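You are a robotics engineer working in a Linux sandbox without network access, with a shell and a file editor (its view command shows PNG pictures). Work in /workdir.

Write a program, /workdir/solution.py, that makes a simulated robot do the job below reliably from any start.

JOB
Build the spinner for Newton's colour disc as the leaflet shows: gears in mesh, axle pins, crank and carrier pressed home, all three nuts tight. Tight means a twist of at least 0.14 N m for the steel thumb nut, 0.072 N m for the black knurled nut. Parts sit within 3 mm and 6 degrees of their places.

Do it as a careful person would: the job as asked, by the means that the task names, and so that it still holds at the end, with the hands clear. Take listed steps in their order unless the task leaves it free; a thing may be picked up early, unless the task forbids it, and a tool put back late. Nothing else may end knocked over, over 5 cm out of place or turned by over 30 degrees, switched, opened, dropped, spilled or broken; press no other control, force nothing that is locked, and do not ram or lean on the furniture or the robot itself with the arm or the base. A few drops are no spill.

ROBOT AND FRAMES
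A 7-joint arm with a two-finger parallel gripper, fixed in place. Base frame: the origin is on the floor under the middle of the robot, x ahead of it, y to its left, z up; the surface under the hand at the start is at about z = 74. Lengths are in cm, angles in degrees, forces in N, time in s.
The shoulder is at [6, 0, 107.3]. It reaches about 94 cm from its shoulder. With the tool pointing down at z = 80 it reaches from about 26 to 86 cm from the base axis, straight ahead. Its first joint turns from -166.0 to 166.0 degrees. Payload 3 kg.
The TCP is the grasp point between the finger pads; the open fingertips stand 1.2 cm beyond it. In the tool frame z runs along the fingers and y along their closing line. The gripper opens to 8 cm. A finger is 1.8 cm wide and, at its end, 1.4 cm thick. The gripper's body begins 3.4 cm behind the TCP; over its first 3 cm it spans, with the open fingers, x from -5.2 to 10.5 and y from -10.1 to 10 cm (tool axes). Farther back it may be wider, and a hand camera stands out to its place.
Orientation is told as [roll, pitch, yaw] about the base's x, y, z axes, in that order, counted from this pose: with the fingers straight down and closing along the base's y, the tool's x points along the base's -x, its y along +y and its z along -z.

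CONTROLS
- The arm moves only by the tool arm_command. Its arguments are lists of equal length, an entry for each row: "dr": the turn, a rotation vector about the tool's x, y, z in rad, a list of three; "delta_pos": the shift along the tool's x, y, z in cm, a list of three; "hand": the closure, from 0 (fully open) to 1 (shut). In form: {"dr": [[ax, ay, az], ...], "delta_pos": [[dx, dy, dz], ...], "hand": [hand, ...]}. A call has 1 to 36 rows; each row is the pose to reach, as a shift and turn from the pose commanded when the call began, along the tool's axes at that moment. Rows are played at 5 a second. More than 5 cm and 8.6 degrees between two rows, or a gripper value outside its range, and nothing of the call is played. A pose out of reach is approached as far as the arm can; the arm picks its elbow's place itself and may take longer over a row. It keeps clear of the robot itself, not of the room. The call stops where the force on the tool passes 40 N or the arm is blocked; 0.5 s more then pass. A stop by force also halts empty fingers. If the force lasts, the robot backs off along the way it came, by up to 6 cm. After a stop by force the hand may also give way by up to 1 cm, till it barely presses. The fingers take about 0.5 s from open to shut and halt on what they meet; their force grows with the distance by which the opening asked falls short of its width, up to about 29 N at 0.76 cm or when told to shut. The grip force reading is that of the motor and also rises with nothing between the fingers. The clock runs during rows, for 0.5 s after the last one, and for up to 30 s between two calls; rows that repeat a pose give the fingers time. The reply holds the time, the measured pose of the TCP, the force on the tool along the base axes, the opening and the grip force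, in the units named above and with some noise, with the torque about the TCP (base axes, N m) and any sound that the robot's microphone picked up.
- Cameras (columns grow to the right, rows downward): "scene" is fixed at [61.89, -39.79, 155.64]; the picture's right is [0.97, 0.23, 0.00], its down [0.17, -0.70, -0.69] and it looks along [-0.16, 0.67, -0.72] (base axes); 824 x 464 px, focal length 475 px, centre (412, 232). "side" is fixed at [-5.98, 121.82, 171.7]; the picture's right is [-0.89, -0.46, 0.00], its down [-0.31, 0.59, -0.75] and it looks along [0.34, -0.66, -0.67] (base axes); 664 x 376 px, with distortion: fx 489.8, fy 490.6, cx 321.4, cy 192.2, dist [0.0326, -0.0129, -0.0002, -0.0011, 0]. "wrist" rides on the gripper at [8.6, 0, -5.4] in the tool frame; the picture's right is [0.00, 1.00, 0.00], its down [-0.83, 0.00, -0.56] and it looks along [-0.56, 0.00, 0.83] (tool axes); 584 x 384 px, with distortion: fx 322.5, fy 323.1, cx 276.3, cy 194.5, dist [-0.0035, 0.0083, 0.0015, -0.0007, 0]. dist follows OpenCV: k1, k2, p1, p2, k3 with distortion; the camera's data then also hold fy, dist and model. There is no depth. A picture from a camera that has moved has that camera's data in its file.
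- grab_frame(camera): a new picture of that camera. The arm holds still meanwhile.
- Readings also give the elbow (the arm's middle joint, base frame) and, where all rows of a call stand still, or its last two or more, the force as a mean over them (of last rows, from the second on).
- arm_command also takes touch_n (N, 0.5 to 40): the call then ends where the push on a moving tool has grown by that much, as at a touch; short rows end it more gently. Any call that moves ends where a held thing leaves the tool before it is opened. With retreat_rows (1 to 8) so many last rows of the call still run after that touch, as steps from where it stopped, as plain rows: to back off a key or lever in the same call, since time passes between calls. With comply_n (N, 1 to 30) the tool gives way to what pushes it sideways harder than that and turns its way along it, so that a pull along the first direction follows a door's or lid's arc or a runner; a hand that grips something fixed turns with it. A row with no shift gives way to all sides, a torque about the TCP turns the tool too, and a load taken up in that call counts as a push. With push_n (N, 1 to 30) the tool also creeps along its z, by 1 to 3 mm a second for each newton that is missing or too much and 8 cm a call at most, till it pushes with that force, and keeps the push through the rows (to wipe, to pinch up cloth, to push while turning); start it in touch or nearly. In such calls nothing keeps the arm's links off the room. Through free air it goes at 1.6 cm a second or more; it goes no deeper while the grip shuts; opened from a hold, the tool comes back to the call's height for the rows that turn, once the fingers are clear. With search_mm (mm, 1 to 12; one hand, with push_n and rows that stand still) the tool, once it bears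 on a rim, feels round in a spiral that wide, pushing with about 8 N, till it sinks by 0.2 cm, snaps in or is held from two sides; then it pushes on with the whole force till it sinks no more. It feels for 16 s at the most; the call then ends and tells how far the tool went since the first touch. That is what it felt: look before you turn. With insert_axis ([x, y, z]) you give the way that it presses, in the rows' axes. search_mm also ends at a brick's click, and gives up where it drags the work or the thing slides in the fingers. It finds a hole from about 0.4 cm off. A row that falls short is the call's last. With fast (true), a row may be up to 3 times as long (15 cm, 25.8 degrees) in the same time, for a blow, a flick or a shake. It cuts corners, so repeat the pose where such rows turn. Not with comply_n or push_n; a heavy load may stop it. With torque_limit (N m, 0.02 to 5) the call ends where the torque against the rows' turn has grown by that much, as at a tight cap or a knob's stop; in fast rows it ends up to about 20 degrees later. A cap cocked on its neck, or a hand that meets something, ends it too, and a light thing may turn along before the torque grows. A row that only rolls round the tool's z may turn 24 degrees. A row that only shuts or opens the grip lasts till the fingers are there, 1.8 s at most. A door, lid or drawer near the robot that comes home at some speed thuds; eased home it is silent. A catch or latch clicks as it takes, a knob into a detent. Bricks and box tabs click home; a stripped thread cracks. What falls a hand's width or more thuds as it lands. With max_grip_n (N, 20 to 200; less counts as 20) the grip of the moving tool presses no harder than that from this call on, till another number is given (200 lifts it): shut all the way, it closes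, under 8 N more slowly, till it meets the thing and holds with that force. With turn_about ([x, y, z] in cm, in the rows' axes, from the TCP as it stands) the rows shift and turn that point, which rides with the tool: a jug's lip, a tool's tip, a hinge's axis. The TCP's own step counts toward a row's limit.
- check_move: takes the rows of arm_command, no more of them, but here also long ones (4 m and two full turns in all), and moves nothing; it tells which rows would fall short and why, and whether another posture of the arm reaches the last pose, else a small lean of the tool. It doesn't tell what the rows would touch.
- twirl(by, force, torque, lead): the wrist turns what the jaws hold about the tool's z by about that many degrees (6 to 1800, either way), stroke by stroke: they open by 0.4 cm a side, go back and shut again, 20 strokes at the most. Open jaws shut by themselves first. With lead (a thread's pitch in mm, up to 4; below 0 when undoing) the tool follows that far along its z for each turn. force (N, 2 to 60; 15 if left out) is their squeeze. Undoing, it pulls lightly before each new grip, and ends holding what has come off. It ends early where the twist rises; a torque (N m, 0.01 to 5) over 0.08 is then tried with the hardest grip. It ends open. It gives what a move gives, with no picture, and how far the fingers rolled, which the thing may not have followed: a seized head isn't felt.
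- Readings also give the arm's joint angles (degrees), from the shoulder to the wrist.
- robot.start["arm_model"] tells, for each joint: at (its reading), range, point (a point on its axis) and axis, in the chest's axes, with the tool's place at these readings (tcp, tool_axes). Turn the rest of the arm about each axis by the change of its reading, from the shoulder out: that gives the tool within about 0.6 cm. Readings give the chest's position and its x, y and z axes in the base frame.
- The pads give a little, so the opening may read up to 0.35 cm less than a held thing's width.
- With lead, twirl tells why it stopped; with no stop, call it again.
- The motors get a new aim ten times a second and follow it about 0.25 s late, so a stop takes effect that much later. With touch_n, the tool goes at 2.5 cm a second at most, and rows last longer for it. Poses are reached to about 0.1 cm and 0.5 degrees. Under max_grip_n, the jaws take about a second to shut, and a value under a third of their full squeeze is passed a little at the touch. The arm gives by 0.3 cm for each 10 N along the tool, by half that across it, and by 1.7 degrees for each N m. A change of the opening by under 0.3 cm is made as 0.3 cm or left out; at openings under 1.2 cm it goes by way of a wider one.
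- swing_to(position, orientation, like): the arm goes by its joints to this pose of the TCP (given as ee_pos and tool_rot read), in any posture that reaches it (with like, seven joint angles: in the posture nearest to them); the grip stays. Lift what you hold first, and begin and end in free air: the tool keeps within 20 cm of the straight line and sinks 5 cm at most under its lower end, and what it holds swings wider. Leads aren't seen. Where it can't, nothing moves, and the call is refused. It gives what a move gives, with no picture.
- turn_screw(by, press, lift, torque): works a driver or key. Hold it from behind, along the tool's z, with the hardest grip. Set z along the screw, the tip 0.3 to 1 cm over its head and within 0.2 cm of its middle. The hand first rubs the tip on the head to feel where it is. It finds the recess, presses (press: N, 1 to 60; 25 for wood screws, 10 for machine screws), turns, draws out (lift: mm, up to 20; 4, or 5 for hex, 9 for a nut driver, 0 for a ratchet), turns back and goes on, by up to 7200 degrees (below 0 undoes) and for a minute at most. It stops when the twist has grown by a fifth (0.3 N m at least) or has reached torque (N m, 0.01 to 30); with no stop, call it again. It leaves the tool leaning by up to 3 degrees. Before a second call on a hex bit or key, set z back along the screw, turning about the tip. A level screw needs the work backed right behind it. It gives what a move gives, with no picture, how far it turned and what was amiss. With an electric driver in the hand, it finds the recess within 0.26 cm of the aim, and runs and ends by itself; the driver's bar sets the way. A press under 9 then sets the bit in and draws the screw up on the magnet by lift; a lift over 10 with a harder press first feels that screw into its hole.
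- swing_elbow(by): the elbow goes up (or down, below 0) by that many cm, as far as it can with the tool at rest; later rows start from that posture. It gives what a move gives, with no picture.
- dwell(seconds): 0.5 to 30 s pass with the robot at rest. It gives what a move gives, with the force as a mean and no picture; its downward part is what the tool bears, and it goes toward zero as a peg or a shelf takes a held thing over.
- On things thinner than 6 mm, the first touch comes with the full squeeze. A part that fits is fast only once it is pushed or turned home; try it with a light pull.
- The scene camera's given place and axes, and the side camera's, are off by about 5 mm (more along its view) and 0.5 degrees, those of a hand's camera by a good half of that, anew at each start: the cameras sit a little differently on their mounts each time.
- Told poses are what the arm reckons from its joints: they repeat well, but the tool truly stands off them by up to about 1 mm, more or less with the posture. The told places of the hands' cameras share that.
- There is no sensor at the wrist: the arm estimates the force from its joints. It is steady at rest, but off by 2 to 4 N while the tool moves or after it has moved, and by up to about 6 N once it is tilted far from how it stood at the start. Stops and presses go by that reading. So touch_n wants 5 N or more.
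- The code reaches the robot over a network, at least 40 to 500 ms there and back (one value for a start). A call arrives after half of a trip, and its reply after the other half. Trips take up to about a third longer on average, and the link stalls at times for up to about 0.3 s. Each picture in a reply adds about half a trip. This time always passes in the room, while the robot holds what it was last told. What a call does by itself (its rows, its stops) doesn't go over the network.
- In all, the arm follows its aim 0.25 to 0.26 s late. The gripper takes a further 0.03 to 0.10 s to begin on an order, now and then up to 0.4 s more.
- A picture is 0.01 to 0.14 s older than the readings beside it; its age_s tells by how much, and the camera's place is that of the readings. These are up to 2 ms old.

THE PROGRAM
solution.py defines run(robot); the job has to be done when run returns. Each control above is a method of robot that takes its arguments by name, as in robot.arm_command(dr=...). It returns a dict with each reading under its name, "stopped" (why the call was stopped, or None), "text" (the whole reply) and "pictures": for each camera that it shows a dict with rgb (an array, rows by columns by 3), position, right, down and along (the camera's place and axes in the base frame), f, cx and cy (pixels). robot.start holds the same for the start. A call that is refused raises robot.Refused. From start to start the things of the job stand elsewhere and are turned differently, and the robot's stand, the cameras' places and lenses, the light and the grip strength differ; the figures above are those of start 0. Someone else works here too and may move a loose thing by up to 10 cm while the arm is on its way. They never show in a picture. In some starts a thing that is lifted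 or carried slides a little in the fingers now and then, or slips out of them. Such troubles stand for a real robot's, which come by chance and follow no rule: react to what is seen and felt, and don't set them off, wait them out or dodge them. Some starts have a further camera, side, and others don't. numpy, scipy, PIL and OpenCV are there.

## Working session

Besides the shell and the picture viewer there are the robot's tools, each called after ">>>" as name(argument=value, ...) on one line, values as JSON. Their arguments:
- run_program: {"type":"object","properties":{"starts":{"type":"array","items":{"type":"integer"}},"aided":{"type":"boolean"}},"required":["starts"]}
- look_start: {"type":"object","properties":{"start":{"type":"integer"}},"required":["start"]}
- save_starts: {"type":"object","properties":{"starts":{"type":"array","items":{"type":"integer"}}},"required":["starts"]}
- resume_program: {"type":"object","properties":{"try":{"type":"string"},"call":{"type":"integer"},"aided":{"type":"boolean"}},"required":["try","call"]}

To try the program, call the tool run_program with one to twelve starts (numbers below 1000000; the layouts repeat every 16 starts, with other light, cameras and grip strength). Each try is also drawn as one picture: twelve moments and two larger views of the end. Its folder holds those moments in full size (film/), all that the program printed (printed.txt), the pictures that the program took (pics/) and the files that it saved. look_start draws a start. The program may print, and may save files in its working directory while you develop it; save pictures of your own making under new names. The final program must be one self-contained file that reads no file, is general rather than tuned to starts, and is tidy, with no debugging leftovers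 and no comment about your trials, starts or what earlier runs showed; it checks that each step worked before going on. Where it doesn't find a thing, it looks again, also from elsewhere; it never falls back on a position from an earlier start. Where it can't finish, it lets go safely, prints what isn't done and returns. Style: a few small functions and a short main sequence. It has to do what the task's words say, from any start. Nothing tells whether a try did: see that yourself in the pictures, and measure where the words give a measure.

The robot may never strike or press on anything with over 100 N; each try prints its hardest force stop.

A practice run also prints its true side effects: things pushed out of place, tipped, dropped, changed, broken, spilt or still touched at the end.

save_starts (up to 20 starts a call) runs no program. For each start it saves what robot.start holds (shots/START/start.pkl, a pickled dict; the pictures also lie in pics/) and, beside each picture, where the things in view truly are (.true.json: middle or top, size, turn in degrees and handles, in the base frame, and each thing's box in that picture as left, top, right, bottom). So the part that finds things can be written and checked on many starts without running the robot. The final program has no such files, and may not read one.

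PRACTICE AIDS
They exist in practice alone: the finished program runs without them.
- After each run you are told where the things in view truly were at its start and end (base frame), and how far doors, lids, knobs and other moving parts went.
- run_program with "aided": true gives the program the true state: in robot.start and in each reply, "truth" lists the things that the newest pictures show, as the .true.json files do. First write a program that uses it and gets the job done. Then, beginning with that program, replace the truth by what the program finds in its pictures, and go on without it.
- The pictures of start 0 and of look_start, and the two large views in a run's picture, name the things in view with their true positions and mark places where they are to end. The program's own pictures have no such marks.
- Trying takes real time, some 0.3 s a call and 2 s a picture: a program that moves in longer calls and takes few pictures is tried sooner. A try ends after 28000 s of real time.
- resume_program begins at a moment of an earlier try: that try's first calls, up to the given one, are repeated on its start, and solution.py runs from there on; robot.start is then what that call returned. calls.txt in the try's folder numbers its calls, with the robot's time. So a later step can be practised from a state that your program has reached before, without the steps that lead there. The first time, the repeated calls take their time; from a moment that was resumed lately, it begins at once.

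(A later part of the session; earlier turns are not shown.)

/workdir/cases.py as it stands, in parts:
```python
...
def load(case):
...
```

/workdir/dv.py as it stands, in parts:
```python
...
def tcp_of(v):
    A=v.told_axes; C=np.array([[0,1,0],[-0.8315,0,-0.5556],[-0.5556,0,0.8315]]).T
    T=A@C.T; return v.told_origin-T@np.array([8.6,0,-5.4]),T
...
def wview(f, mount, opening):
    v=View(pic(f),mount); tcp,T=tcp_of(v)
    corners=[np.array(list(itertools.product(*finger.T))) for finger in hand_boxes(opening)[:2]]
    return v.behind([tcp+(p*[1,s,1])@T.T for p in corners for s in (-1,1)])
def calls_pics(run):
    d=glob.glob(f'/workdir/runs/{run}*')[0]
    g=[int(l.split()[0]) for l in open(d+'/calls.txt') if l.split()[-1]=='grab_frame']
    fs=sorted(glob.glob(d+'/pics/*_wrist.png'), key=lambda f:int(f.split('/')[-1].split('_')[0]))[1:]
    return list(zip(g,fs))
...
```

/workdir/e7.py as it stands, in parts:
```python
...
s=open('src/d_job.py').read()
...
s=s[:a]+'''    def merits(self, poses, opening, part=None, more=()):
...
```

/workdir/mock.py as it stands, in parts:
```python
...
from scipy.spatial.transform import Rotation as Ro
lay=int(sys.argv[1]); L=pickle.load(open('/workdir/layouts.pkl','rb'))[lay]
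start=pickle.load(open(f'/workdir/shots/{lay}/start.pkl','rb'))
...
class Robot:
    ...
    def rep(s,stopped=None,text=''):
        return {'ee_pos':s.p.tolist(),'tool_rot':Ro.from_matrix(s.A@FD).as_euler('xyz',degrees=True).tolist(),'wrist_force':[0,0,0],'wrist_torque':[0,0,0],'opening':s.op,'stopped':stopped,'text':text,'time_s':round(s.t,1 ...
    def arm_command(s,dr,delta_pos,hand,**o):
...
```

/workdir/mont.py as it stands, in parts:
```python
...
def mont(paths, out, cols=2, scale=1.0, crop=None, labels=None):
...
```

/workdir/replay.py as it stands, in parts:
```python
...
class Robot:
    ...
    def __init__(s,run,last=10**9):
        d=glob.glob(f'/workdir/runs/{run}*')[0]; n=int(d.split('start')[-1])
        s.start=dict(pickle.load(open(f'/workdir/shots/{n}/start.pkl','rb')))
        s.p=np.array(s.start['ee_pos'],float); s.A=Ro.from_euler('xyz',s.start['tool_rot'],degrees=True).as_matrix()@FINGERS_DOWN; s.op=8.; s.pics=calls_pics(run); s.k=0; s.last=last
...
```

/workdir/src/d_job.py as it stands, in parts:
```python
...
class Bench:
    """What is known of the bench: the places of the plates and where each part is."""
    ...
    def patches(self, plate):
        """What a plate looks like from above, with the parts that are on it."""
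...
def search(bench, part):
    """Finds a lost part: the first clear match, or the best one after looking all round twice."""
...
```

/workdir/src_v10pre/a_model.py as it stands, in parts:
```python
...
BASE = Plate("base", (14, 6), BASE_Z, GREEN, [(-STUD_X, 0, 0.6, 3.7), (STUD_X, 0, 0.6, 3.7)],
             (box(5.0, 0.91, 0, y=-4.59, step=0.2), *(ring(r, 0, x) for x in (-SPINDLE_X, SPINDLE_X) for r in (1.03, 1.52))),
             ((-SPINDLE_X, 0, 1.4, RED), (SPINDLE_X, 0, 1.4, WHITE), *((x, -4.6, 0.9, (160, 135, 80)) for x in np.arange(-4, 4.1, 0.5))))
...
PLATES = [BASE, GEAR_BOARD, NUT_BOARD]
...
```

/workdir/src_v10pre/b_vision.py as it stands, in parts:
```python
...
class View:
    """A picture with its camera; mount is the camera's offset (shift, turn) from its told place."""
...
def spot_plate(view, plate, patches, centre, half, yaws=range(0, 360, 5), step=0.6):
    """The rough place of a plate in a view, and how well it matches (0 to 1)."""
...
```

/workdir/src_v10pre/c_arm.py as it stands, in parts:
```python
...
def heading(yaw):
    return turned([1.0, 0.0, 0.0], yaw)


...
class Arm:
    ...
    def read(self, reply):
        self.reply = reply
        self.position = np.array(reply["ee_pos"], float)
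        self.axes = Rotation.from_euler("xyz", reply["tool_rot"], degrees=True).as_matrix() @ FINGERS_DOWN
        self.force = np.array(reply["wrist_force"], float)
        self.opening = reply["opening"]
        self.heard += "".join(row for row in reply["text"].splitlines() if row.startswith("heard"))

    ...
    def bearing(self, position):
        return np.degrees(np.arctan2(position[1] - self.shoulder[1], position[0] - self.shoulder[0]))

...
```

```bash
cd /workdir && grep -h -o "stop [0-9]*: [a-zA-Z ,']*" runs/*/log.txt | sed 's/stop [0-9]*: //' | sort | uniq -c | sort -rn | head -20; grep -i "passed\|blocked\|force stop\|too hard\|over 40\|N, " runs/0[12]*/log.txt runs/03*/log.txt | grep -v "twirl" | cut -c1-260 | head -30
```

```text
   1582 touch
    315 it sank and bears again, or is held from two sides 
     34 the held thing left the tool 
      9 the force on the tool passed its limit at 
      3 the torque grew by the amount asked 
      1 the arm was blocked 
runs/010_start4/log.txt:  search [ 0.1  -0.12  0.54] [-1.2  1.5  2.8] #154 t=218.0 went: [0.07, -0.14, 0.0] | stop 4: it sank and bears again, or is held from two sides [meas]
runs/010_start4/log.txt:  search [0.21 0.13 0.53] [-3.4 -0.6  1.9] #156 t=224.6 went: [0.07, 0.16, 0.01] | stop 4: it sank and bears again, or is held from two sides [meas]
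runs/011_start4/log.txt:  search [-0.03 -0.04  5.12] [-0.6 -1.   1.1] #241 t=313.6 went: [-0.07, -0.02, -1.35] | stop 4: it sank and bears again, or is held from two sides [meas]
runs/011_start4/log.txt:  search [ 0.03 -0.08 -0.11] [ 0.3 -0.7  1. ] #243 t=320.2 went: [0.05, -0.04, -5.21] | stop 4: it sank and bears again, or is held from two sides [meas]
runs/011_start4/log.txt:  search [-0.02 -0.1  -0.1 ] [-0.4 -0.9  2.8] #267 t=355.1 went: [-0.02, -0.08, -5.21] | stop 4: it sank and bears again, or is held from two sides [meas]
runs/011_start4/log.txt:  search [-0.15 -0.01  0.08] [-0.2 -0.4  1.4] #320 t=441.1 went: [-0.17, 0.02, -0.45] | stop 4: it sank and bears again, or is held from two sides [meas]
runs/012_start4/log.txt:        delta_pos=[((position - self.aim) @ self.aim_axes).tolist() for position, _ in poses],
runs/014_start2/log.txt:  search [-1.2  0.6  0.2] #107 t=204.6 went: [-0.12, -0.41, -0.05] | stop 4: it sank and bears again, or is held from two sides [meas]
runs/014_start8/log.txt:  press [ 0.15  0.   -0.02] [ 0.7 -1.6 -0.1] #67 t=132.0 heard: snap | stops so far: 1, the hardest at 40 N | stop 5: the force on the tool passed its limit at 40 N (the readings are from after the stop) [meas]
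runs/015_start16/log.txt:  search [0.4 0.8 0.3] #202 t=316.9 went: [-0.05, -0.05, -5.2] | stop 4: it sank and bears again, or is held from two sides [meas]
runs/015_start16/log.txt:  search [-0.3  1.7  0. ] #223 t=346.0 went: [-0.01, -0.12, -1.34] | stop 4: it sank and bears again, or is held from two sides [meas]
runs/015_start16/log.txt:  search [ 0.2  0.  -0.9] #225 t=354.4 went: [-0.06, -0.02, -5.21] | stop 4: it sank and bears again, or is held from two sides [meas]
runs/015_start17/log.txt:  search [ 2.9  0.8 -1.8] #40 t=76.9 went: [0.11, 0.1, -1.12] | stop 4: it sank and bears again, or is held from two sides [meas]
runs/015_start17/log.txt:  search [ 3.8 -1.  -1.7] #151 t=246.8 went: [-0.1, 0.29, -0.06] | stop 4: it sank and bears again, or is held from two sides [meas]
runs/015_start17/log.txt:  search [-0.1 -0.2 -2.4] #199 t=314.6 went: [-0.04, -0.05, -6.59] | stop 4: it sank and bears again, or is held from two sides [meas]
runs/015_start17/log.txt:  search [ 0.4  0.2 -0.8] #257 t=424.8 went: [-0.03, -0.1, -0.67] | stop 4: it sank and bears again, or is held from two sides [meas]
runs/015_start17/log.txt:  search [ 0.3 -0.1 -0.6] #300 t=495.1 went: [-0.09, 0.18, -0.5] | stop 4: it sank and bears again, or is held from two sides [meas]
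runs/015_start18/log.txt:  search [-1.7  2.3 -1.1] #61 t=132.9 went: [-0.05, -0.02, -0.57] | stop 4: it sank and bears again, or is held from two sides [meas]
runs/015_start19/log.txt:  search [-0.3 -1.6  1.7] #201 t=323.7 went: [0.0, -0.1, -1.35] | stop 4: it sank and bears again, or is held from two sides [meas]
runs/015_start19/log.txt:  search [-0.5 -0.8 -1.8] #203 t=333.5 went: [-0.16, -0.16, -5.1] | stop 4: it sank and bears again, or is held from two sides [meas]
runs/015_start20/log.txt:  search [-1.   0.3 -0.1] #188 t=303.8 went: [0.02, -0.08, -5.14] | stop 4: it sank and bears again, or is held from two sides [meas]
runs/015_start20/log.txt:  search [ 0.1  0.3 -1.2] #213 t=342.5 went: [-0.08, -0.02, -5.18] | stop 4: it sank and bears again, or is held from two sides [meas]
runs/015_start22/log.txt:  search [-0.6  0.   1.3] #38 t=87.1 went: [0.01, -0.01, -0.95] | stop 4: it sank and bears again, or is held from two sides [meas]
runs/015_start22/log.txt:  search [-2.3 -0.1 -0.7] #91 t=177.1 went: [0.0, -0.34, -0.14] | stop 4: it sank and bears again, or is held from two sides [meas]
runs/015_start22/log.txt:  search [0.  0.1 0.4] #117 t=224.3 went: [0.02, -0.01, -0.54] | stop 4: it sank and bears again, or is held from two sides [meas]
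runs/015_start22/log.txt:  search [-0.5  0.7 -0.1] #140 t=270.1 went: [-0.05, -0.27, 0.0] | stop 4: it sank and bears again, or is held from two sides [meas]
runs/015_start23/log.txt:  search [-0.6 -0.2  1.8] #46 t=90.2 went: [-0.12, -0.14, -1.35] | stop 4: it sank and bears again, or is held from two sides [meas]
runs/015_start23/log.txt:  search [ 0.1 -0.6  1.4] #70 t=133.3 went: [-0.3, -0.09, -1.13] | stop 4: it sank and bears again, or is held from two sides [meas]
runs/015_start23/log.txt:  search [-0.1 -1.5  0.8] #92 t=172.0 went: [-0.22, -0.02, -1.71] | stop 4: it sank and bears again, or is held from two sides [meas]
runs/015_start23/log.txt:  search [-0.7 -0.4 -1. ] #182 t=323.9 went: [-0.13, -0.17, -1.7] | stop 4: it sank and bears again, or is held from two sides [meas]
```

```bash
cd /workdir && awk '{printf "%s:%.1f%s ", $1, $2-p, ($4=="grab_frame"?"G":($4=="twirl"?"T":"")); p=$2} END{print ""}' runs/032_start154/calls.txt | fold -w 220; ls runs/032_start154/film
```

```text
1:5.5 2:0.3G 3:3.9 4:0.4G 5:3.7 6:0.3G 7:6.9 8:0.4G 9:2.0 10:0.4G 11:4.1 12:0.3G 13:2.3 14:0.4G 15:3.9 16:0.4G 17:3.3 18:0.3G 19:3.5 20:0.4G 21:12.7 22:0.4G 23:6.2 24:0.4G 25:4.3 26:0.4G 27:2.7 28:2.7 29:1.2 30:1.6 31:5.
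4 32:0.3G 33:2.6 34:1.6 35:1.1 36:1.1 37:1.2 38:1.1 39:2.4 40:4.2 41:1.5 42:2.3 43:2.3 44:1.6 45:1.6 46:1.4 47:1.5 48:0.4G 49:5.0 50:0.4G 51:2.7 52:2.7 53:1.8 54:1.1 55:1.0 56:1.1 57:1.2 58:1.7 59:5.5 60:0.4G 61:2.5 62:1
.1 63:1.7 64:1.0 65:1.1 66:1.0 67:1.0 68:2.3 69:5.8 70:1.4 71:2.3 72:2.2 73:1.5 74:1.5 75:1.5 76:1.9 77:0.4G 78:3.3 79:0.4G 80:2.5 81:2.7 82:1.1 83:1.1 84:1.0 85:1.3 86:1.6 87:4.8 88:0.3G 89:2.5 90:1.9 91:1.1 92:1.0 93:1
.1 94:1.0 95:3.2 96:1.4 97:1.4 98:1.4 99:0.4G 100:4.6 101:0.3G 102:2.7 103:2.7 104:1.1 105:1.6 106:1.7 107:4.5 108:0.3G 109:2.3 110:1.9 111:1.0 112:1.1 113:1.0 114:1.1 115:4.9 116:1.3 117:1.5 118:1.4 119:0.4G 120:2.2 121
:0.4G 122:3.6 123:0.4G 124:2.6 125:2.6 126:1.3 127:1.7 128:3.9 129:0.3G 130:2.9 131:1.9 132:1.0 133:5.0 134:1.3 135:1.5 136:1.7 137:0.5G 138:2.5 139:0.4G 140:4.4 141:0.4G 142:3.3 143:2.6 144:1.1 145:1.0 146:1.3 147:1.6 1
48:4.5 149:0.4G 150:2.8 151:1.9 152:1.0 153:1.1 154:1.0 155:1.1 156:4.1 157:1.3 158:1.4 159:1.3 160:0.4G 161:2.6 162:0.5G 163:4.1 164:0.3G 165:2.7 166:2.6 167:1.1 168:1.2 169:1.7 170:5.0 171:0.4G 172:2.7 173:1.9 174:1.1 
175:1.0 176:1.1 177:1.1 178:1.7 179:9.5 180:1.8 181:1.2 182:1.5 183:1.3 184:0.3G 185:4.5 186:0.4G 187:2.7 188:2.6 189:1.1 190:1.2 191:1.7 192:3.2 193:0.4G 194:2.2 195:1.9 196:1.0 197:1.1 198:1.1 199:1.1 200:2.7 201:6.8 2
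02:1.6 203:1.3 204:1.6 205:1.8 206:0.4G 207:3.1 208:0.3G 209:3.3 210:2.6 211:1.1 212:1.1 213:1.0 214:1.3 215:1.6 216:5.3 217:0.4G 218:2.1 219:0.3G 220:2.1 221:1.9 222:1.1 223:2.9 224:5.9 225:1.5 226:1.3 227:1.5 228:1.8 2
29:0.3G 230:4.0 231:0.5G 232:2.2 233:2.7 234:1.1 235:1.2 236:2.3 237:1.2 238:1.5 239:1.4 240:4.1 241:0.3G 242:5.5 243:0.4G 244:3.3 245:2.7 246:1.2 247:1.7 248:4.3 249:0.4G 250:2.3 251:0.4G 252:2.3 253:1.9 254:1.0 255:1.1
 256:1.1 257:1.0 258:4.4 259:1.3 260:1.4 261:1.3 262:0.4G 263:4.7 264:0.4G 265:3.5 266:2.6 267:1.1 268:1.1 269:1.3 270:1.6 271:5.0 272:0.4G 273:2.1 274:2.0 275:1.3 276:1.0 277:1.2 278:1.1 279:3.8 280:9.0 281:1.8 282:2.3 
283:2.2 284:1.3 285:2.1 286:1.7 287:1.2 288:0.4G 289:3.7 290:0.4G 291:2.7 292:2.7 293:1.0 294:1.3 295:1.6 296:5.8 297:0.4G 298:2.1 299:1.9 300:1.0 301:4.0 302:10.8 303:1.6 304:2.2 305:2.3 306:1.5 307:1.6 308:1.6 309:1.8 
310:0.4G 311:4.4 312:0.4G 313:2.7 314:1.1 315:2.6 316:1.2 317:1.1 318:1.0 319:1.1 320:1.2 321:1.7 322:3.6 323:0.4G 324:2.3 325:1.9 326:1.1 327:1.0 328:1.1 329:1.1 330:1.7 331:11.2 332:1.4 333:61.2T 334:1.1 335:58.8T 336:
1.2 337:24.1T 338:1.1 339:11.7T 340:1.6 341:1.5 342:1.2 343:0.4G 344:5.5 345:0.4G 346:3.5 347:2.7 348:1.1 349:1.0 350:1.1 351:1.2 352:1.7 353:5.5 354:0.4G 355:2.1 356:0.3G 357:2.4 358:1.9 359:1.0 360:1.1 361:1.1 362:1.0 
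363:2.3 364:58.9T 365:1.0 366:66.4T 367:1.1 368:19.4T 369:1.1 370:11.1T 371:1.6 372:1.4 373:1.7 374:0.4G 375:4.6 376:0.4G 377:3.6 378:2.7 379:1.1 380:1.3 381:1.6 382:4.3 383:0.4G 384:2.3 385:1.9 386:1.2 387:1.0 388:1.1 3
89:1.1 390:2.7 391:2.3 392:2.3 393:1.2 394:1.7 395:1.5 396:1.8 397:0.3G 398:6.0 399:0.4G 400:2.4 401:2.7 402:1.1 403:1.2 404:1.7 405:3.2 406:0.3G 407:2.2 408:1.9 409:1.0 410:1.1 411:1.1 412:1.0 413:2.9 414:2.3 415:2.2 41
6:1.5 417:1.5 418:1.5 419:1.7 420:0.4G 421:3.6 422:0.3G 423:2.7 424:2.7 425:1.0 426:1.3 427:1.6 428:4.4 429:0.3G 430:2.2 431:1.9 432:1.1 433:1.0 434:1.1 435:1.0 436:3.8 437:1.3 438:1.4 439:1.8 440:0.3G 441:4.1 442:0.4G 4
43:2.4 444:2.7 445:1.1 446:1.0 447:1.1 448:1.1 449:1.2 450:1.7 451:4.9 452:1.3 453:0.3G 454:2.0 455:1.8 456:1.1 457:1.0 458:2.8 459:1.3 460:1.1 461:2.3 462:1.0 463:1.3 464:1.7 465:2.5 466:2.6 467:1.0 468:1.7 469:1.1 470:
2.2 471:2.3 472:1.1 473:1.0 474:1.3 475:1.7 476:2.5 477:2.5 478:1.1 479:1.3 480:1.1 481:2.4 482:2.2 483:1.1 484:1.2 485:1.7 486:2.5 487:2.5 488:1.1 489:1.3 490:1.0 491:2.3 492:2.3 493:1.0 494:1.1 495:1.1 496:1.0 497:1.3 
498:1.7 499:2.4 500:2.5 501:1.0 502:1.3 503:1.1 504:2.2 505:2.3 506:1.0 507:1.1 508:1.3 509:1.6 510:2.5 511:2.4 512:1.1 513:1.3 514:1.0 515:2.3 516:2.2 517:1.1 518:1.1 519:1.2 520:1.7 521:2.5 522:2.4 523:1.1 524:1.3 525:
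1.0 526:2.3 527:2.4 528:1.1 529:1.0 530:1.1 531:1.1 532:1.2 533:1.7 534:2.5 535:2.5 536:1.1 537:1.5 538:1.1 539:2.3 540:2.3 541:1.1 542:1.1 543:1.1 544:1.2 545:1.7 546:2.5 547:2.4 548:1.1 549:1.3 550:1.0 551:2.3 552:2.3 
553:1.1 554:1.2 555:1.7 556:2.5 557:2.4 558:1.1 559:1.3 560:1.0 561:2.4 562:2.3 563:1.0 564:1.1 565:1.3 566:1.6 567:2.5 568:2.5 569:1.0 570:1.3 571:1.0 572:2.3 573:2.2 574:1.1 575:1.1 576:1.0 577:1.3 578:1.7 579:1.6 580:
6.3 581:2.3 582:1.3 583:1.5 584:1.4 585:1.4 586:1.2 587:1.5 588:1.8 589:0.4G 590:3.5 591:0.3G 592:7.5 593:2.7 594:1.1 595:1.2 596:3.5 597:1.3 598:1.4 599:1.3 600:2.2 601:0.4G 602:6.2 603:0.5G 
00_0s.png
01_42s.png
02_86s.png
03_133s.png
04_196s.png
05_275s.png
06_425s.png
07_590s.png
08_827s.png
09_1044s.png
10_1222s.png
11_1427s.png
```

```bash
cd /workdir && grep -h "stops so far" runs/*/log.txt | wc -l; grep "passed its limit\|was blocked" -B2 -A1 runs/*/log.txt | cut -c1-290; for f in $(grep -l "stops so far" runs/*/log.txt); do echo $f $(grep -c "stops so far" $f) $(grep -o "stops so far[^|]*" $f | uniq | tr '\n' ';'); done
```

```text
758
runs/014_start8/log.txt-    base [-0.   -0.06 -0.02] 0.98 of 0.93 
runs/014_start8/log.txt-  lower [ 0.1  -0.02  0.81] [ 1.8 -1.3 -3.2] #66 t=130.5 stop 11: touch
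runs/014_start8/log.txt:  press [ 0.15  0.   -0.02] [ 0.7 -1.6 -0.1] #67 t=132.0 heard: snap | stops so far: 1, the hardest at 40 N | stop 5: the force on the tool passed its limit at 40 N (the readings are from after the stop) [meas]
runs/014_start8/log.txt-    base [ 0.02 -0.01  0.01] 0.96 of 0.94 
--
runs/015_start29/log.txt-    base [ 0.01 -0.04 -0.  ] 0.99 of 0.77
runs/015_start29/log.txt-  lower [-0.07  0.04  0.52] [-1.4  0.   0.8] #85 t=187.2 stop 13: touch
runs/015_start29/log.txt:  press [ 0.01  0.13 -0.06] [-3.3 -0.9  1.6] #86 t=189.3 heard: snap | stops so far: 1, the hardest at 50 N | stop 6: the force on the tool passed its limit at 50 N (the readings are from after the stop) [meas]
runs/015_start29/log.txt-    base [0.   0.03 0.02] 0.98 of 0.77
--
runs/019_start33/log.txt-  SEARCH axle pin [73.23 33.59] 92 74.0 [66.22 43.57 84.  ] 0.24
runs/019_start33/log.txt-  SEARCH axle pin [70.92 50.43] 92 76.45 [ 76.62  62.43 306.  ] 0.33
runs/019_start33/log.txt:  MISHAP the arm was stopped on its way: stopped in row 8: the force on the tool passed its limit at 40 N (the readings are from after the stop); the commanded pose is now the measured one [57.59 39.9  83.07] 2.63 #362 t=1424.8 stops so far: 8, the hardest at 60 N 
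runs/019_start33/log.txt-== axle pin #365 t=1428.2
--
runs/019_start35/log.txt-  SEARCH bush [43.48 37.65] 54 74.0 [ 50.58  42.92 270.  ] 0.29
runs/019_start35/log.txt-    examine | 0: [52.05 44.82  0.  ] +1.35 0.42 | 90: [ 51.7   43.45 160.5 ] +0.00 0.25 | 54: [ 52.06  44.83 316.5 ] +1.35 0.36  TRUE [48.9, 48.9, 82.0] tilt 1 [43.6, 37.8, 82.6] tilt 180
runs/019_start35/log.txt:  MISHAP the arm was stopped on its way: stopped in row 21: the force on the tool passed its limit at 59 N (the readings are from after the stop); the commanded pose is now the measured one [51.99 44.73 83.03] 4.0 #661 t=1830.6 stops so far: 1, the hardest at 59 N 
runs/019_start35/log.txt-== bush #665 t=1834.6
--
runs/020_start49/log.txt-  lower [-0.07 -0.03  0.43] [-0.6 -2.2  0.6] #41 t=88.3 stop 3: touch
runs/020_start49/log.txt-  press 15 [-0.05 -0.02  0.38] [-5.2 -5.9 14.5] #42 t=90.4 
runs/020_start49/log.txt:  press 25 [-0.06 -0.01 -0.1 ] [-0.8 -1.7  0.3] #43 t=92.0 heard: snap | stops so far: 1, the hardest at 49 N | stop 5: the force on the tool passed its limit at 49 N (the readings are from after the stop) [meas]
runs/020_start49/log.txt-    base [ 0.01 -0.05  0.01] 0.96 of 0.93
--
runs/020_start57/log.txt-  press 25 [0.1  0.13 0.37] [-4.2 -2.6 24. ] #66 t=184.2 
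runs/020_start57/log.txt-  press 30 [0.11 0.16 0.24] [-6.6 -3.6 30.1] #67 t=186.4 
runs/020_start57/log.txt:  press 30 [ 0.05  0.12 -0.09] [ 0.4 -1.2  0. ] #68 t=188.9 heard: snap | stops so far: 1, the hardest at 42 N | stop 7: the force on the tool passed its limit at 42 N (the readings are from after the stop) [meas]
runs/020_start57/log.txt-    base [-0.   -0.01 -0.01] 0.98 of 0.70
--
runs/020_start57/log.txt-  stroke [0.03 0.07 0.  ] [ 0.7 -0.3 10.9] #591 t=1389.6 stops so far: 1, the hardest at 42 N
runs/020_start57/log.txt-  stroke [0.1  0.08 0.07] [-0.5  0.  10.9] #604 t=1409.5 stops so far: 1, the hardest at 42 N
runs/020_start57/log.txt:  loaded [ 0.46  0.21 -0.71] [-2.8 -2.9  1.2] [0.07, 0.04, -0.1] #615 t=1426.5 stops so far: 2, the hardest at 42 N | stop 10: the force on the tool passed its limit at 40 N (the readings are from after the stop) [meas]
runs/020_start57/log.txt-  held [True, True, True, True] [-6.2 -3.9  3.6] 
--
runs/021_start75/log.txt-  carry 29 [81 82 82 82 82 82 82 82 82 81 81 81 81 81 81 81 83 85 88 88 89 89 89 86 83 82 82 82 82]
runs/021_start75/log.txt-  set down True [68.18 16.11 78.14] yaw 123 lean 0 of 0 1.71
runs/021_start75/log.txt:  lower [ 0.04 -0.05  0.84] [ 1.8 -0.2  0.1] #535 t=1512.4 stops so far: 1, the hardest at 40 N | stop 7: the force on the tool passed its limit at 40 N (the readings are from after the stop) [meas]
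runs/021_start75/log.txt-    nut board [-0.01 -0.03  0.01] 0.82 of 0.46
--
runs/025_start88/log.txt-  twirl [-0.23  0.07  0.69] [-0.5  1.3 -0.3] #681 t=1669.7 hardest press of base, trunk or arm so far: 45 N | stops so far: 2, the hardest at 40 N | fingers rolled: 1040.0 | strokes: 7
runs/025_start88/log.txt-  twirl [-0.2   0.12  0.8 ] [0.3 1.  0.5] #683 t=1743.0 hardest press of base, trunk or arm so far: 45 N | stops so far: 2, the hardest at 40 N | fingers rolled: 907.0 | strokes: 7
runs/025_start88/log.txt:  twirl [-0.26  0.04  0.91] [0.4 0.2 1.1] #685 t=1767.5 hardest press of base, trunk or arm so far: 45 N | stops so far: 3, the hardest at 44 N | stopped: the force on the tool passed its limit at 44 N (the readings are from after the stop) [meas] | fingers rolled:
runs/025_start88/log.txt-  twirl [-0.18  0.07  0.9 ] [ 0.  -0.3 -0.1] #687 t=1770.4 hardest press of base, trunk or arm so far: 45 N | stops so far: 3, the hardest at 44 N | fingers rolled: 0.0 | strokes: 0 | stopped: the jaws are shut, and hold nothing
--
runs/025_start95/log.txt-  lower [-0.    0.03  1.61] [-0.8 -0.1  1.4] #187 t=538.0 stop 5: touch
runs/025_start95/log.txt-  search [-0.5 -1.   3.5] #188 t=543.9 went: [-0.07, 0.2, -1.65] | stop 4: it sank and bears again, or is held from two sides [meas]
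runs/025_start95/log.txt:  lower [-0.08  0.22 -0.08] [-0.6 -1.1  2.4] #189 t=545.0 stops so far: 1 | stop 2: the arm was blocked [meas]
runs/025_start95/log.txt-    gear board [ 0.04  0.05 -0.13] 0.98 of 0.31
--
runs/030_start135/log.txt-  lower [0.11 0.04 0.91] [-0.9  0.7 -3.3] #55 t=108.9 stop 10: touch
runs/030_start135/log.txt-  press 15 [0.12 0.05 0.45] [-4.7 -1.2 14.3] #56 t=111.0 
runs/030_start135/log.txt:  press 25 [ 0.07  0.07 -0.01] [ 0.9 -1.6 -0.3] #57 t=112.2 heard: snap | stops so far: 1, the hardest at 40 N | stop 4: the force on the tool passed its limit at 40 N (the readings are from after the stop) [meas]
runs/030_start135/log.txt-    base [-0.02 -0.   -0.01] 1.00 of 0.85
runs/012_start4/log.txt 1 stops so far: 1, the hardest at 146 N;
runs/014_start8/log.txt 2 stops so far: 1, the hardest at 40 N ;
runs/015_start29/log.txt 21 stops so far: 1, the hardest at 50 N ;stops so far: 1, the hardest at 50 N;
runs/019_start33/log.txt 44 stops so far: 2, the hardest at 57 N;stops so far: 5, the hardest at 60 N;stops so far: 7, the hardest at 60 N;stops so far: 8, the hardest at 60 N ;stops so far: 8, the hardest at 60 N;stops so far: 8, the hardest at 60 N ;stops so far: 8, the hardest at 60 N;stops so far: 8, the hardest at 60 N ;stops so far: 8, the hardest at 60 N;stops so far: 8, the hardest at 60 N ;stops so far: 8, the hardest at 60 N;stops so far: 8, the hardest at 60 N ;stops so far: 8, the hardest at 60 N;stops so far: 8, the hardest at 60 N ;stops so far: 8, the hardest at 60 N;stops so far: 8, the hardest at 60 N ;stops so far: 8, the hardest at 60 N;
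runs/019_start35/log.txt 22 stops so far: 1, the hardest at 59 N ;stops so far: 1, the hardest at 59 N;stops so far: 2, the hardest at 59 N;stops so far: 2, the hardest at 59 N ;stops so far: 2, the hardest at 59 N;stops so far: 2, the hardest at 59 N ;stops so far: 2, the hardest at 59 N;stops so far: 2, the hardest at 59 N ;stops so far: 2, the hardest at 59 N;
runs/020_start49/log.txt 75 stops so far: 1, the hardest at 49 N ;stops so far: 1, the hardest at 49 N;stops so far: 1, the hardest at 49 N ;stops so far: 1, the hardest at 49 N;stops so far: 1, the hardest at 49 N ;stops so far: 1, the hardest at 49 N;stops so far: 1, the hardest at 49 N ;stops so far: 1, the hardest at 49 N;stops so far: 1, the hardest at 49 N ;stops so far: 1, the hardest at 49 N;stops so far: 1, the hardest at 49 N ;stops so far: 1, the hardest at 49 N;stops so far: 1, the hardest at 49 N ;stops so far: 1, the hardest at 49 N;stops so far: 1, the hardest at 49 N ;stops so far: 1, the hardest at 49 N;stops so far: 1, the hardest at 49 N ;stops so far: 1, the hardest at 49 N;stops so far: 1, the hardest at 49 N ;stops so far: 1, the hardest at 49 N;stops so far: 1, the hardest at 49 N ;stops so far: 1, the hardest at 49 N;stops so far: 1, the hardest at 49 N ;stops so far: 1, the hardest at 49 N;
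runs/020_start52/log.txt 88 stops so far: 1, the hardest at 40 N ;stops so far: 1, the hardest at 40 N;stops so far: 1, the hardest at 40 N ;stops so far: 1, the hardest at 40 N;stops so far: 3, the hardest at 51 N ;stops so far: 3, the hardest at 51 N;stops so far: 3, the hardest at 51 N ;stops so far: 3, the hardest at 51 N;stops so far: 3, the hardest at 51 N ;stops so far: 3, the hardest at 51 N;stops so far: 3, the hardest at 51 N ;stops so far: 3, the hardest at 51 N;stops so far: 3, the hardest at 51 N ;stops so far: 3, the hardest at 51 N;stops so far: 3, the hardest at 51 N ;stops so far: 3, the hardest at 51 N;stops so far: 3, the hardest at 51 N ;stops so far: 3, the hardest at 51 N;stops so far: 3, the hardest at 51 N ;stops so far: 3, the hardest at 51 N;stops so far: 3, the hardest at 51 N ;stops so far: 3, the hardest at 51 N;stops so far: 3, the hardest at 51 N ;stops so far: 3, the hardest at 51 N;stops so far: 3, the hardest at 51 N ;stops so far: 3, the hardest at 51 N;stops so far: 3, the hardest at 51 N ;stops so far: 3, the hardest at 51 N;stops so far: 3, the hardest at 51 N ;stops so far: 3, the hardest at 51 N;stops so far: 3, the hardest at 51 N ;stops so far: 3, the hardest at 51 N;stops so far: 3, the hardest at 51 N ;stops so far: 3, the hardest at 51 N;stops so far: 3, the hardest at 51 N ;stops so far: 3, the hardest at 51 N;stops so far: 3, the hardest at 51 N ;stops so far: 3, the hardest at 51 N;stops so far: 3, the hardest at 51 N ;stops so far: 3, the hardest at 51 N;stops so far: 3, the hardest at 51 N ;stops so far: 3, the hardest at 51 N;stops so far: 3, the hardest at 51 N ;stops so far: 3, the hardest at 51 N;stops so far: 3, the hardest at 51 N ;stops so far: 3, the hardest at 51 N;stops so far: 3, the hardest at 51 N ;stops so far: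 3, the hardest at 51 N;stops so far: 3, the hardest at 51 N ;stops so far: 3, the hardest at 51 N;stops so far: 3, the hardest at 51 N ;stops so far: 3, the hardest at 51 N;stops so far: 3, the hardest at 51 N ;stops so far: 3, the hardest at 51 N;stops so far: 3, the hardest at 51 N ;stops so far: 3, the hardest at 51 N;stops so far: 3, the hardest at 51 N ;stops so far: 3, the hardest at 51 N;stops so far: 3, the hardest at 51 N ;stops so far: 3, the hardest at 51 N;stops so far: 3, the hardest at 51 N ;stops so far: 3, the hardest at 51 N;stops so far: 3, the hardest at 51 N ;stops so far: 3, the hardest at 51 N;stops so far: 3, the hardest at 51 N ;stops so far: 3, the hardest at 51 N;stops so far: 3, the hardest at 51 N ;stops so far: 3, the hardest at 51 N;
runs/020_start57/log.txt 63 stops so far: 1, the hardest at 42 N ;stops so far: 1, the hardest at 42 N;stops so far: 1, the hardest at 42 N ;stops so far: 1, the hardest at 42 N;stops so far: 1, the hardest at 42 N ;stops so far: 1, the hardest at 42 N;stops so far: 1, the hardest at 42 N ;stops so far: 1, the hardest at 42 N;stops so far: 1, the hardest at 42 N ;stops so far: 1, the hardest at 42 N;stops so far: 2, the hardest at 42 N ;stops so far: 2, the hardest at 42 N;
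runs/021_start75/log.txt 26 stops so far: 1, the hardest at 40 N ;stops so far: 1, the hardest at 40 N;stops so far: 1, the hardest at 40 N ;stops so far: 1, the hardest at 40 N;stops so far: 1, the hardest at 40 N ;stops so far: 1, the hardest at 40 N;
runs/021_start77/log.txt 15 stops so far: 1;stops so far: 1 ;stops so far: 1;stops so far: 1 ;stops so far: 1;
runs/025_start82/log.txt 82 stops so far: 1, the hardest at 57 N ;stops so far: 1, the hardest at 57 N;stops so far: 1, the hardest at 57 N ;stops so far: 1, the hardest at 57 N;stops so far: 1, the hardest at 57 N ;stops so far: 1, the hardest at 57 N;stops so far: 1, the hardest at 57 N ;stops so far: 1, the hardest at 57 N;stops so far: 1, the hardest at 57 N ;stops so far: 1, the hardest at 57 N;stops so far: 1, the hardest at 57 N ;stops so far: 1, the hardest at 57 N;stops so far: 1, the hardest at 57 N ;stops so far: 1, the hardest at 57 N;stops so far: 1, the hardest at 57 N ;stops so far: 1, the hardest at 57 N;stops so far: 1, the hardest at 57 N ;stops so far: 1, the hardest at 57 N;stops so far: 1, the hardest at 57 N ;stops so far: 1, the hardest at 57 N;stops so far: 1, the hardest at 57 N ;stops so far: 1, the hardest at 57 N;stops so far: 1, the hardest at 57 N ;stops so far: 1, the hardest at 57 N;stops so far: 1, the hardest at 57 N ;stops so far: 1, the hardest at 57 N;stops so far: 1, the hardest at 57 N ;stops so far: 1, the hardest at 57 N;
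runs/025_start88/log.txt 113 stops so far: 1;stops so far: 2, the hardest at 40 N;stops so far: 2, the hardest at 40 N ;stops so far: 2, the hardest at 40 N;stops so far: 2, the hardest at 40 N ;stops so far: 2, the hardest at 40 N;stops so far: 2, the hardest at 40 N ;stops so far: 2, the hardest at 40 N;stops so far: 2, the hardest at 40 N ;stops so far: 2, the hardest at 40 N;stops so far: 2, the hardest at 40 N ;stops so far: 2, the hardest at 40 N;stops so far: 2, the hardest at 40 N ;stops so far: 2, the hardest at 40 N;stops so far: 2, the hardest at 40 N ;stops so far: 2, the hardest at 40 N;stops so far: 2, the hardest at 40 N ;stops so far: 2, the hardest at 40 N;stops so far: 2, the hardest at 40 N ;stops so far: 2, the hardest at 40 N;stops so far: 2, the hardest at 40 N ;stops so far: 2, the hardest at 40 N;stops so far: 2, the hardest at 40 N ;stops so far: 2, the hardest at 40 N;stops so far: 2, the hardest at 40 N ;stops so far: 2, the hardest at 40 N;stops so far: 2, the hardest at 40 N ;stops so far: 3, the hardest at 44 N ;stops so far: 3, the hardest at 44 N;stops so far: 3, the hardest at 44 N ;stops so far: 3, the hardest at 44 N;stops so far: 3, the hardest at 44 N ;stops so far: 3, the hardest at 44 N;stops so far: 3, the hardest at 44 N ;stops so far: 3, the hardest at 44 N;stops so far: 3, the hardest at 44 N ;stops so far: 3, the hardest at 44 N;stops so far: 3, the hardest at 44 N ;stops so far: 3, the hardest at 44 N;stops so far: 3, the hardest at 44 N ;stops so far: 3, the hardest at 44 N;stops so far: 3, the hardest at 44 N ;stops so far: 3, the hardest at 44 N;stops so far: 3, the hardest at 44 N ;stops so far: 3, the hardest at 44 N;
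runs/025_start95/log.txt 121 stops so far: 1 ;stops so far: 1;stops so far: 1 ;stops so far: 1;stops so far: 1 ;stops so far: 1;stops so far: 1 ;stops so far: 1;stops so far: 1 ;stops so far: 1;stops so far: 1 ;stops so far: 1;stops so far: 1 ;stops so far: 1;stops so far: 1 ;stops so far: 1;stops so far: 1 ;stops so far: 1;stops so far: 1 ;stops so far: 1;stops so far: 1 ;stops so far: 1;stops so far: 1 ;stops so far: 1;stops so far: 1 ;stops so far: 1;stops so far: 1 ;stops so far: 1;stops so far: 1 ;stops so far: 1;stops so far: 1 ;stops so far: 1;stops so far: 1 ;stops so far: 1;stops so far: 1 ;stops so far: 1;stops so far: 1 ;stops so far: 1;stops so far: 1 ;stops so far: 1;stops so far: 1 ;stops so far: 1;stops so far: 1 ;stops so far: 1;
runs/030_start135/log.txt 85 stops so far: 1, the hardest at 40 N ;stops so far: 1, the hardest at 40 N;stops so far: 1, the hardest at 40 N ;stops so far: 1, the hardest at 40 N;stops so far: 1, the hardest at 40 N ;stops so far: 1, the hardest at 40 N;stops so far: 1, the hardest at 40 N ;stops so far: 1, the hardest at 40 N;stops so far: 1, the hardest at 40 N ;stops so far: 1, the hardest at 40 N;stops so far: 1, the hardest at 40 N ;stops so far: 1, the hardest at 40 N;stops so far: 1, the hardest at 40 N ;stops so far: 1, the hardest at 40 N;stops so far: 1, the hardest at 40 N ;stops so far: 1, the hardest at 40 N;stops so far: 1, the hardest at 40 N ;stops so far: 1, the hardest at 40 N;stops so far: 1, the hardest at 40 N ;stops so far: 1, the hardest at 40 N;stops so far: 1, the hardest at 40 N ;stops so far: 1, the hardest at 40 N;stops so far: 1, the hardest at 40 N ;stops so far: 1, the hardest at 40 N;stops so far: 1, the hardest at 40 N ;stops so far: 1, the hardest at 40 N;stops so far: 1, the hardest at 40 N ;stops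 so far: 1, the hardest at 40 N;stops so far: 1, the hardest at 40 N ;stops so far: 1, the hardest at 40 N;stops so far: 1, the hardest at 40 N ;stops so far: 1, the hardest at 40 N;stops so far: 1, the hardest at 40 N ;stops so far: 1, the hardest at 40 N;
```

```bash
cd /workdir && python3 - <<'E'
import re,glob
for f in ['runs/020_start52/log.txt','runs/025_start82/log.txt','runs/025_start88/log.txt','runs/012_start4/log.txt']:
    L=open(f).read().splitlines(); last=None
    for i,l in enumerate(L):
        m=re.search(r'stops so far: (\d+)',l)
        if m and m.group(1)!=last:
            last=m.group(1); print('--',f)
            for k in L[max(0,i-5):i+1]: print('   ',k[:190])
# statistics of the presses
import collections
rows=collections.defaultdict(list)
for f in sorted(glob.glob('runs/0[23]*/log.txt')):
    part=None; seq=[]
    for l in open(f):
        m=re.match(r'== (.*) #',l)
        if m: part=m.group(1); seq=[]
        m=re.match(r'  lower \[\s*(\S+)\s+(\S+)\s+(\S+?)\s*\]',l)
        if m: seq=[float(m.group(3))]
        m=re.match(r'  press (\d+) \[\s*(\S+)\s+(\S+)\s+(\S+?)\s*\]',l)
        if m:
            if 'snap' in l: rows[part].append((int(m.group(1)),len(seq),seq[-1] if seq else None,'passed its limit' in l))
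            seq.append(float(m.group(4)))
for p,r in rows.items():
    print(p,len(r),collections.Counter((a,n) for a,n,_,_ in r).most_common(),'stops',[x for x in r if x[3]])
E
```

```text
-- runs/020_start52/log.txt
      SEARCH blue gear [48.26 42.78] 180 74.0 [41.62 46.65  0.  ] 0.87
        examine [41.55 47.37  0.  ] | 0: +0.00 0.47 | 180: +0.00 0.49  TRUE [41.8, 47.3, 74.9] tilt 0
      scoop [ 0.01 -0.04  0.04] 5.89 of 6.0 yaw 37 lean 0 #194 t=414.5 
      carry 17 [80 80 80 80 80 80 82 82 82 82 83 83 83 83 84 84 84]
      lay [10.1  60.93 77.74] 159.96 5.89
      lower [0.03 0.28 2.68] [-0.8 -3.2  3.7] #200 t=424.5 stops so far: 1, the hardest at 40 N | stop 3: touch
-- runs/020_start52/log.txt
      carry 11 [81 81 81 80 81 84 87 87 88 91 94]
      in hand [-0.    0.11] rise -0.17 turn 0.04 score 0.50 open 2.77
        base [ 0.   -0.01 -0.01] 0.99 of 0.45
      carry 19 [90 88 88 87 84 81 80 80 80 82 82 82 82 83 83 84 87 87 87]
      set down False [12.32 59.28 77.8 ] yaw 0 lean 0 of 0 2.77
      lower [0.03 0.4  5.16] [-0.1 -2.8  5.1] #360 t=837.6 stops so far: 3, the hardest at 51 N | stop 3: touch
-- runs/025_start82/log.txt
      yellow gear seen [ 0.61 -0.62 -1.97] 0.48 yaw 73
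      grip 2.7 [1.  0.3 3.5] hold([-0.03  0.  ],3.44,-150.0)
      carry 15 [83 83 83 83 83 83 82 82 82 82 83 85 88 91 94]
      in hand [-0.01  0.16] rise -0.04 turn 1.79 score 0.34 open 2.7
        base [-0.01  0.   -0.  ] 0.97 of 0.63
      lower [0.01 0.01 2.43] [-0.4  1.8  1.1] #224 t=473.4 stops so far: 1, the hardest at 57 N | stop 7: touch
-- runs/025_start88/log.txt
        base [-0.13  0.03  0.26] 0.86 of 0.93
        base [ 0.02 -0.14  0.22] 0.66 of 0.72
        base [ 0.04  0.09 -0.2 ] 0.79 of 0.83
        examine [ 54.39  51.05 147.  ] | 0: +2.70 0.11 | 96: +2.70 0.58 | 55: +0.00 0.26 | 75: +2.70 0.43 | 115: +1.35 0.49 | 133: +0.45 0.33  TRUE [54.9, 50.9, 77.3] tilt 96 [51.4, 45.9, 78.5] 
      way up 24.65 100.46 True
      scoop [ 0.04 -0.03  1.71] 2.57 of 0.6 yaw 99 lean 45 #177 t=546.0 the forearm leant on something, up to 7 N | hardest press of base, trunk or arm so far: 45 N | stops so far: 1
-- runs/025_start88/log.txt
        base [ 0.01 -0.12  0.2 ] 0.66 of 0.71
        base [ 0.04  0.08 -0.2 ] 0.77 of 0.83
        examine [ 54.4  51.1 147. ] | 0: +2.70 0.12 | 96: +2.70 0.57 | 55: +2.70 0.22 | 75: +2.70 0.43 | 115: +1.35 0.37 | 133: +0.45 0.33  TRUE [54.9, 50.9, 77.3] tilt 96 [51.4, 45.9, 78.5] til
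      way up 12.65 100.45 True
      lift merit 25 cost 7 turn 0
      scoop [0.08 0.06 0.68] 0.45 of 0.6 yaw 99 lean 20 #195 t=612.7 hardest press of base, trunk or arm so far: 45 N | stops so far: 2, the hardest at 40 N
-- runs/025_start88/log.txt
      lower [-0.07  0.1   1.35] [1.1 1.5 1.6] #678 t=1603.4 hardest press of base, trunk or arm so far: 45 N | stops so far: 2, the hardest at 40 N | stop 4: touch
      search [1.1 1.6 0.6] #679 t=1608.7 went: [-0.19, -0.15, -0.81] | hardest press of base, trunk or arm so far: 45 N | stops so far: 2, the hardest at 40 N | stop 4: it sank and bears again, 
      lower [-0.23 -0.1   0.54] [0.6 1.4 1.5] #680 t=1610.0 hardest press of base, trunk or arm so far: 45 N | stops so far: 2, the hardest at 40 N | stop 3: touch
      twirl [-0.23  0.07  0.69] [-0.5  1.3 -0.3] #681 t=1669.7 hardest press of base, trunk or arm so far: 45 N | stops so far: 2, the hardest at 40 N | fingers rolled: 1040.0 | strokes: 7
      twirl [-0.2   0.12  0.8 ] [0.3 1.  0.5] #683 t=1743.0 hardest press of base, trunk or arm so far: 45 N | stops so far: 2, the hardest at 40 N | fingers rolled: 907.0 | strokes: 7
      twirl [-0.26  0.04  0.91] [0.4 0.2 1.1] #685 t=1767.5 hardest press of base, trunk or arm so far: 45 N | stops so far: 3, the hardest at 44 N | stopped: the force on the tool passed its li
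-- runs/012_start4/log.txt
               ~~~~~~~~~~~~^^
    Refused: row 1 steps farther than a row can; nothing moved
    
    #497 t=727.7 stops so far: 1, the hardest at 146 N
axle pin 99 [((25, 2), 71), ((15, 1), 25), ((30, 3), 2), ((30, 4), 1)] stops [(25, 2, 0.38, True), (30, 4, 0.24, True), (25, 2, 0.45, True)]
crank 24 [((25, 2), 16), ((15, 1), 8)] stops []
carrier 22 [((25, 2), 16), ((15, 1), 6)] stops []
```

>>> save_starts(starts=[152,145,154,151])

```text
shots/152: start.pkl, pics/000_scene.true.json, pics/000_wrist.true.json, pics/000_side.true.json
shots/145: start.pkl, pics/000_scene.true.json, pics/000_wrist.true.json, pics/000_side.true.json
shots/154: start.pkl, pics/000_scene.true.json, pics/000_wrist.true.json, pics/000_side.true.json
shots/151: start.pkl, pics/000_scene.true.json, pics/000_wrist.true.json, pics/000_side.true.json
```

```bash
cd /workdir && cat dv.py | cut -c1-220; cat mont.py | cut -c1-200
```

```text
"""dev: loads the model + vision code"""
import json,glob,cv2,numpy as np,pickle
src=''.join(open(f'/workdir/src/{n}.py').read() for n in ('a_model','b_vision','c_arm','d_job'))
def LOG(*a): print(*a)
def TRUTH(*a): return ""
exec(compile(src,'sol','exec'),globals())
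np.set_printoptions(precision=2,suppress=True,linewidth=200)
from mont import mont
def pic(png):
    c=json.load(open(png.replace('.png','.json'))); c['rgb']=cv2.imread(png)[:,:,::-1].copy(); return c
def P(run,n,cam='wrist'): return glob.glob(f'/workdir/runs/{run}*/pics/{int(n):03d}_{cam}.png')[0]
def state(run,call=None):
    fs=sorted(glob.glob(f'/workdir/runs/{run}*/state_*.pkl'))
    return pickle.load(open(fs[0] if call is None else [f for f in fs if int(f[-8:-4])==call][0],'rb'))
def V(run,n,mount=None):
    return View(pic(P(run,n)),state(run)['arm']['mount'] if mount is None else mount)
def tcp_of(v):
    A=v.told_axes; C=np.array([[0,1,0],[-0.8315,0,-0.5556],[-0.5556,0,0.8315]]).T
    T=A@C.T; return v.told_origin-T@np.array([8.6,0,-5.4]),T
def draw(v,items,scale=2,gain=1.0):
    im=cv2.resize(np.clip(v.image[:,:,::-1]*gain,0,255).astype(np.uint8),None,fx=scale,fy=scale,interpolation=cv2.INTER_CUBIC)
    for pts,col in items:
        for u in v.pixels(pts):
            cv2.circle(im,(int(round((u[0]+.5)*scale-.5)),int(round((u[1]+.5)*scale-.5))),1,col,-1)
    return im
def PC(run, call):
    """the picture taken at the last grab_frame up to this call"""
    d=glob.glob(f'/workdir/runs/{run}*')[0]
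    g=[int(l.split()[0]) for l in open(d+'/calls.txt') if l.split()[-1]=='grab_frame']
    fs=sorted(glob.glob(d+'/pics/*_wrist.png'), key=lambda f:int(f.split('/')[-1].split('_')[0]))[1:]
    return [f for c,f in zip(g,fs) if c<=call][-1]
def VC(run, call):
    return View(pic(PC(run,call)), state(run)['arm']['mount'])
def crop(im, c, h, scale):
    x,y=int(c[0]),int(c[1]); im=cv2.copyMakeBorder(im,h,h,h,h,cv2.BORDER_CONSTANT)
    return cv2.resize(im[y:y+2*h,x:x+2*h],None,fx=scale,fy=scale,interpolation=cv2.INTER_CUBIC)
def wview(f, mount, opening):
    v=View(pic(f),mount); tcp,T=tcp_of(v)
    corners=[np.array(list(itertools.product(*finger.T))) for finger in hand_boxes(opening)[:2]]
    return v.behind([tcp+(p*[1,s,1])@T.T for p in corners for s in (-1,1)])
def calls_pics(run):
    d=glob.glob(f'/workdir/runs/{run}*')[0]
    g=[int(l.split()[0]) for l in open(d+'/calls.txt') if l.split()[-1]=='grab_frame']
    fs=sorted(glob.glob(d+'/pics/*_wrist.png'), key=lambda f:int(f.split('/')[-1].split('_')[0]))[1:]
    return list(zip(g,fs))
def shots_of(run,a,b,p,n=2,h=4.5,size=280):
    """crops of the nearest pictures of a point between two calls"""
    m=state(run)['arm']['mount']; out=[]
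    for c,f in calls_pics(run):
        if a<=c<=b:
            v=wview(f,m,8.0); u=v.pixels([p])[0]
            if v.sees(u[None],25)[0]: out.append((np.linalg.norm(v.origin-p),c,v,u))
    ims=[]
    for d,c,v,u in sorted(out,key=lambda t:t[0])[:n]:
        r=int(h*322/d); im=crop(np.clip(v.image[:,:,::-1]*1.2,0,255).astype(np.uint8),u,r,size/2/r); cv2.putText(im,f'{run[-2:]} #{c}',(3,14),0,0.5,(255,255,255)); ims.append(cv2.resize(im,(size,size)))
    return ims
import sys, cv2, numpy as np
def mont(paths, out, cols=2, scale=1.0, crop=None, labels=None):
    ims=[]
    for i,p in enumerate(paths):
        im=cv2.imread(p) if isinstance(p,str) else p
        if crop is not None: im=im[crop[1]:crop[3],crop[0]:crop[2]]
        im=cv2.resize(im,None,fx=scale,fy=scale,interpolation=cv2.INTER_CUBIC if scale>=1 else cv2.INTER_AREA)
        if labels: cv2.putText(im,str(labels[i]),(3,14),cv2.FONT_HERSHEY_SIMPLEX,0.5,(0,255,255),1)
        ims.append(im)
    h=max(i.shape[0] for i in ims); w=max(i.shape[1] for i in ims)
    rows=(len(ims)+cols-1)//cols
    M=np.zeros((rows*h,cols*w,3),np.uint8)
    for k,im in enumerate(ims):
        r,c=divmod(k,cols); M[r*h:r*h+im.shape[0],c*w:c*w+im.shape[1]]=im
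    cv2.imwrite(out,M)
```

```bash
cd /workdir && cat > t36.py <<'E'
from dv import *
import sys
n=int(sys.argv[1]); run=f'032_start{n}'
st=pickle.load(open(f'shots/{n}/start.pkl','rb'))
class R: start=st
b=Bench(R); arm=b.arm
print(st['ee_pos'],arm.bearing(arm.position),st['joint angles'],list(st['pictures']))
print(list(pickle.load(open('layouts.pkl','rb'))[n%16].values())[:3])
scene=View(st['pictures']['scene']); p,s=spot_plate(scene,BASE,BASE.patches,arm.shoulder,110); print('scene',p,s,arm.bearing(p))
ims=[]
for c,f in calls_pics(run)[:6]:
    v=wview(f,np.zeros(6),8); tcp,T=tcp_of(v); be=arm.bearing(tcp); print(c,tcp,round(be))
    for plate in PLATES: print('    ',plate.name,*spot_plate(v,plate,b.patches(plate),arm.shoulder+65*heading(be),45))
    ims.append(f)
mont(ims,'v/s.png',3,0.75)
E
python3 t36.py 152
```

```text
[19.61, 41.91, 101.91] 72.02149967933167 [71.6, -14.6, 0.4, 142.9, 0.1, 51.7, 71.9] ['scene', 'wrist', 'side']
[array([  60.3,   55.2, -132. ]), array([ 35.69,  74.03, -40.  ]), array([ 81.9 ,  26.74, -29.  ])]
scene [ 59.68  58.17 195.  ] 0.480637788772583 47.30463526142705
2 [ 15.14  40.95 110.09] 77
     base [53.33 45.86 75.  ] 0.3023802936077118
     gear board [ 36.56  75.53 320.  ] 0.7194006443023682
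     nut board [ 33.82  72.47 275.  ] 0.5526742339134216
4 [ 34.44  30.76 110.12] 47
     base [ 60.13  55.01 230.  ] 0.8626702427864075
     gear board [ 32.64  72.92 345.  ] 0.6338355541229248
     nut board [ 34.69  73.62 255.  ] 0.5291820168495178
6 [ 46.    12.39 110.12] 17
     base [60.1 50.6 25. ] 0.4278969466686249
     gear board [85.94 31.48 15.  ] 0.46419215202331543
     nut board [ 82.27  26.99 330.  ] 0.5333000421524048
8 [ 46.87  -9.32 110.11] -13
     base [96.3  -5.71 50.  ] 0.3389063775539398
     gear board [ 85.15  14.28 265.  ] 0.32400187849998474
     nut board [ 84.98  16.14 270.  ] 0.31935808062553406
10 [ -6.61  40.06 110.07] 107
     base [-39.81  36.27 140.  ] 0.27657783031463623
     gear board [  7.47  45.94 140.  ] 0.21218633651733398
     nut board [  9.6   50.55 245.  ] 0.22813545167446136
14 [-13.33  37.33 110.1 ] 117
     base [-46.35  28.42 150.  ] 0.2778380215167999
     gear board [-52.69  83.51 270.  ] 0.2455970048904419
     nut board [  6.71  51.71 180.  ] 0.25147703289985657
```

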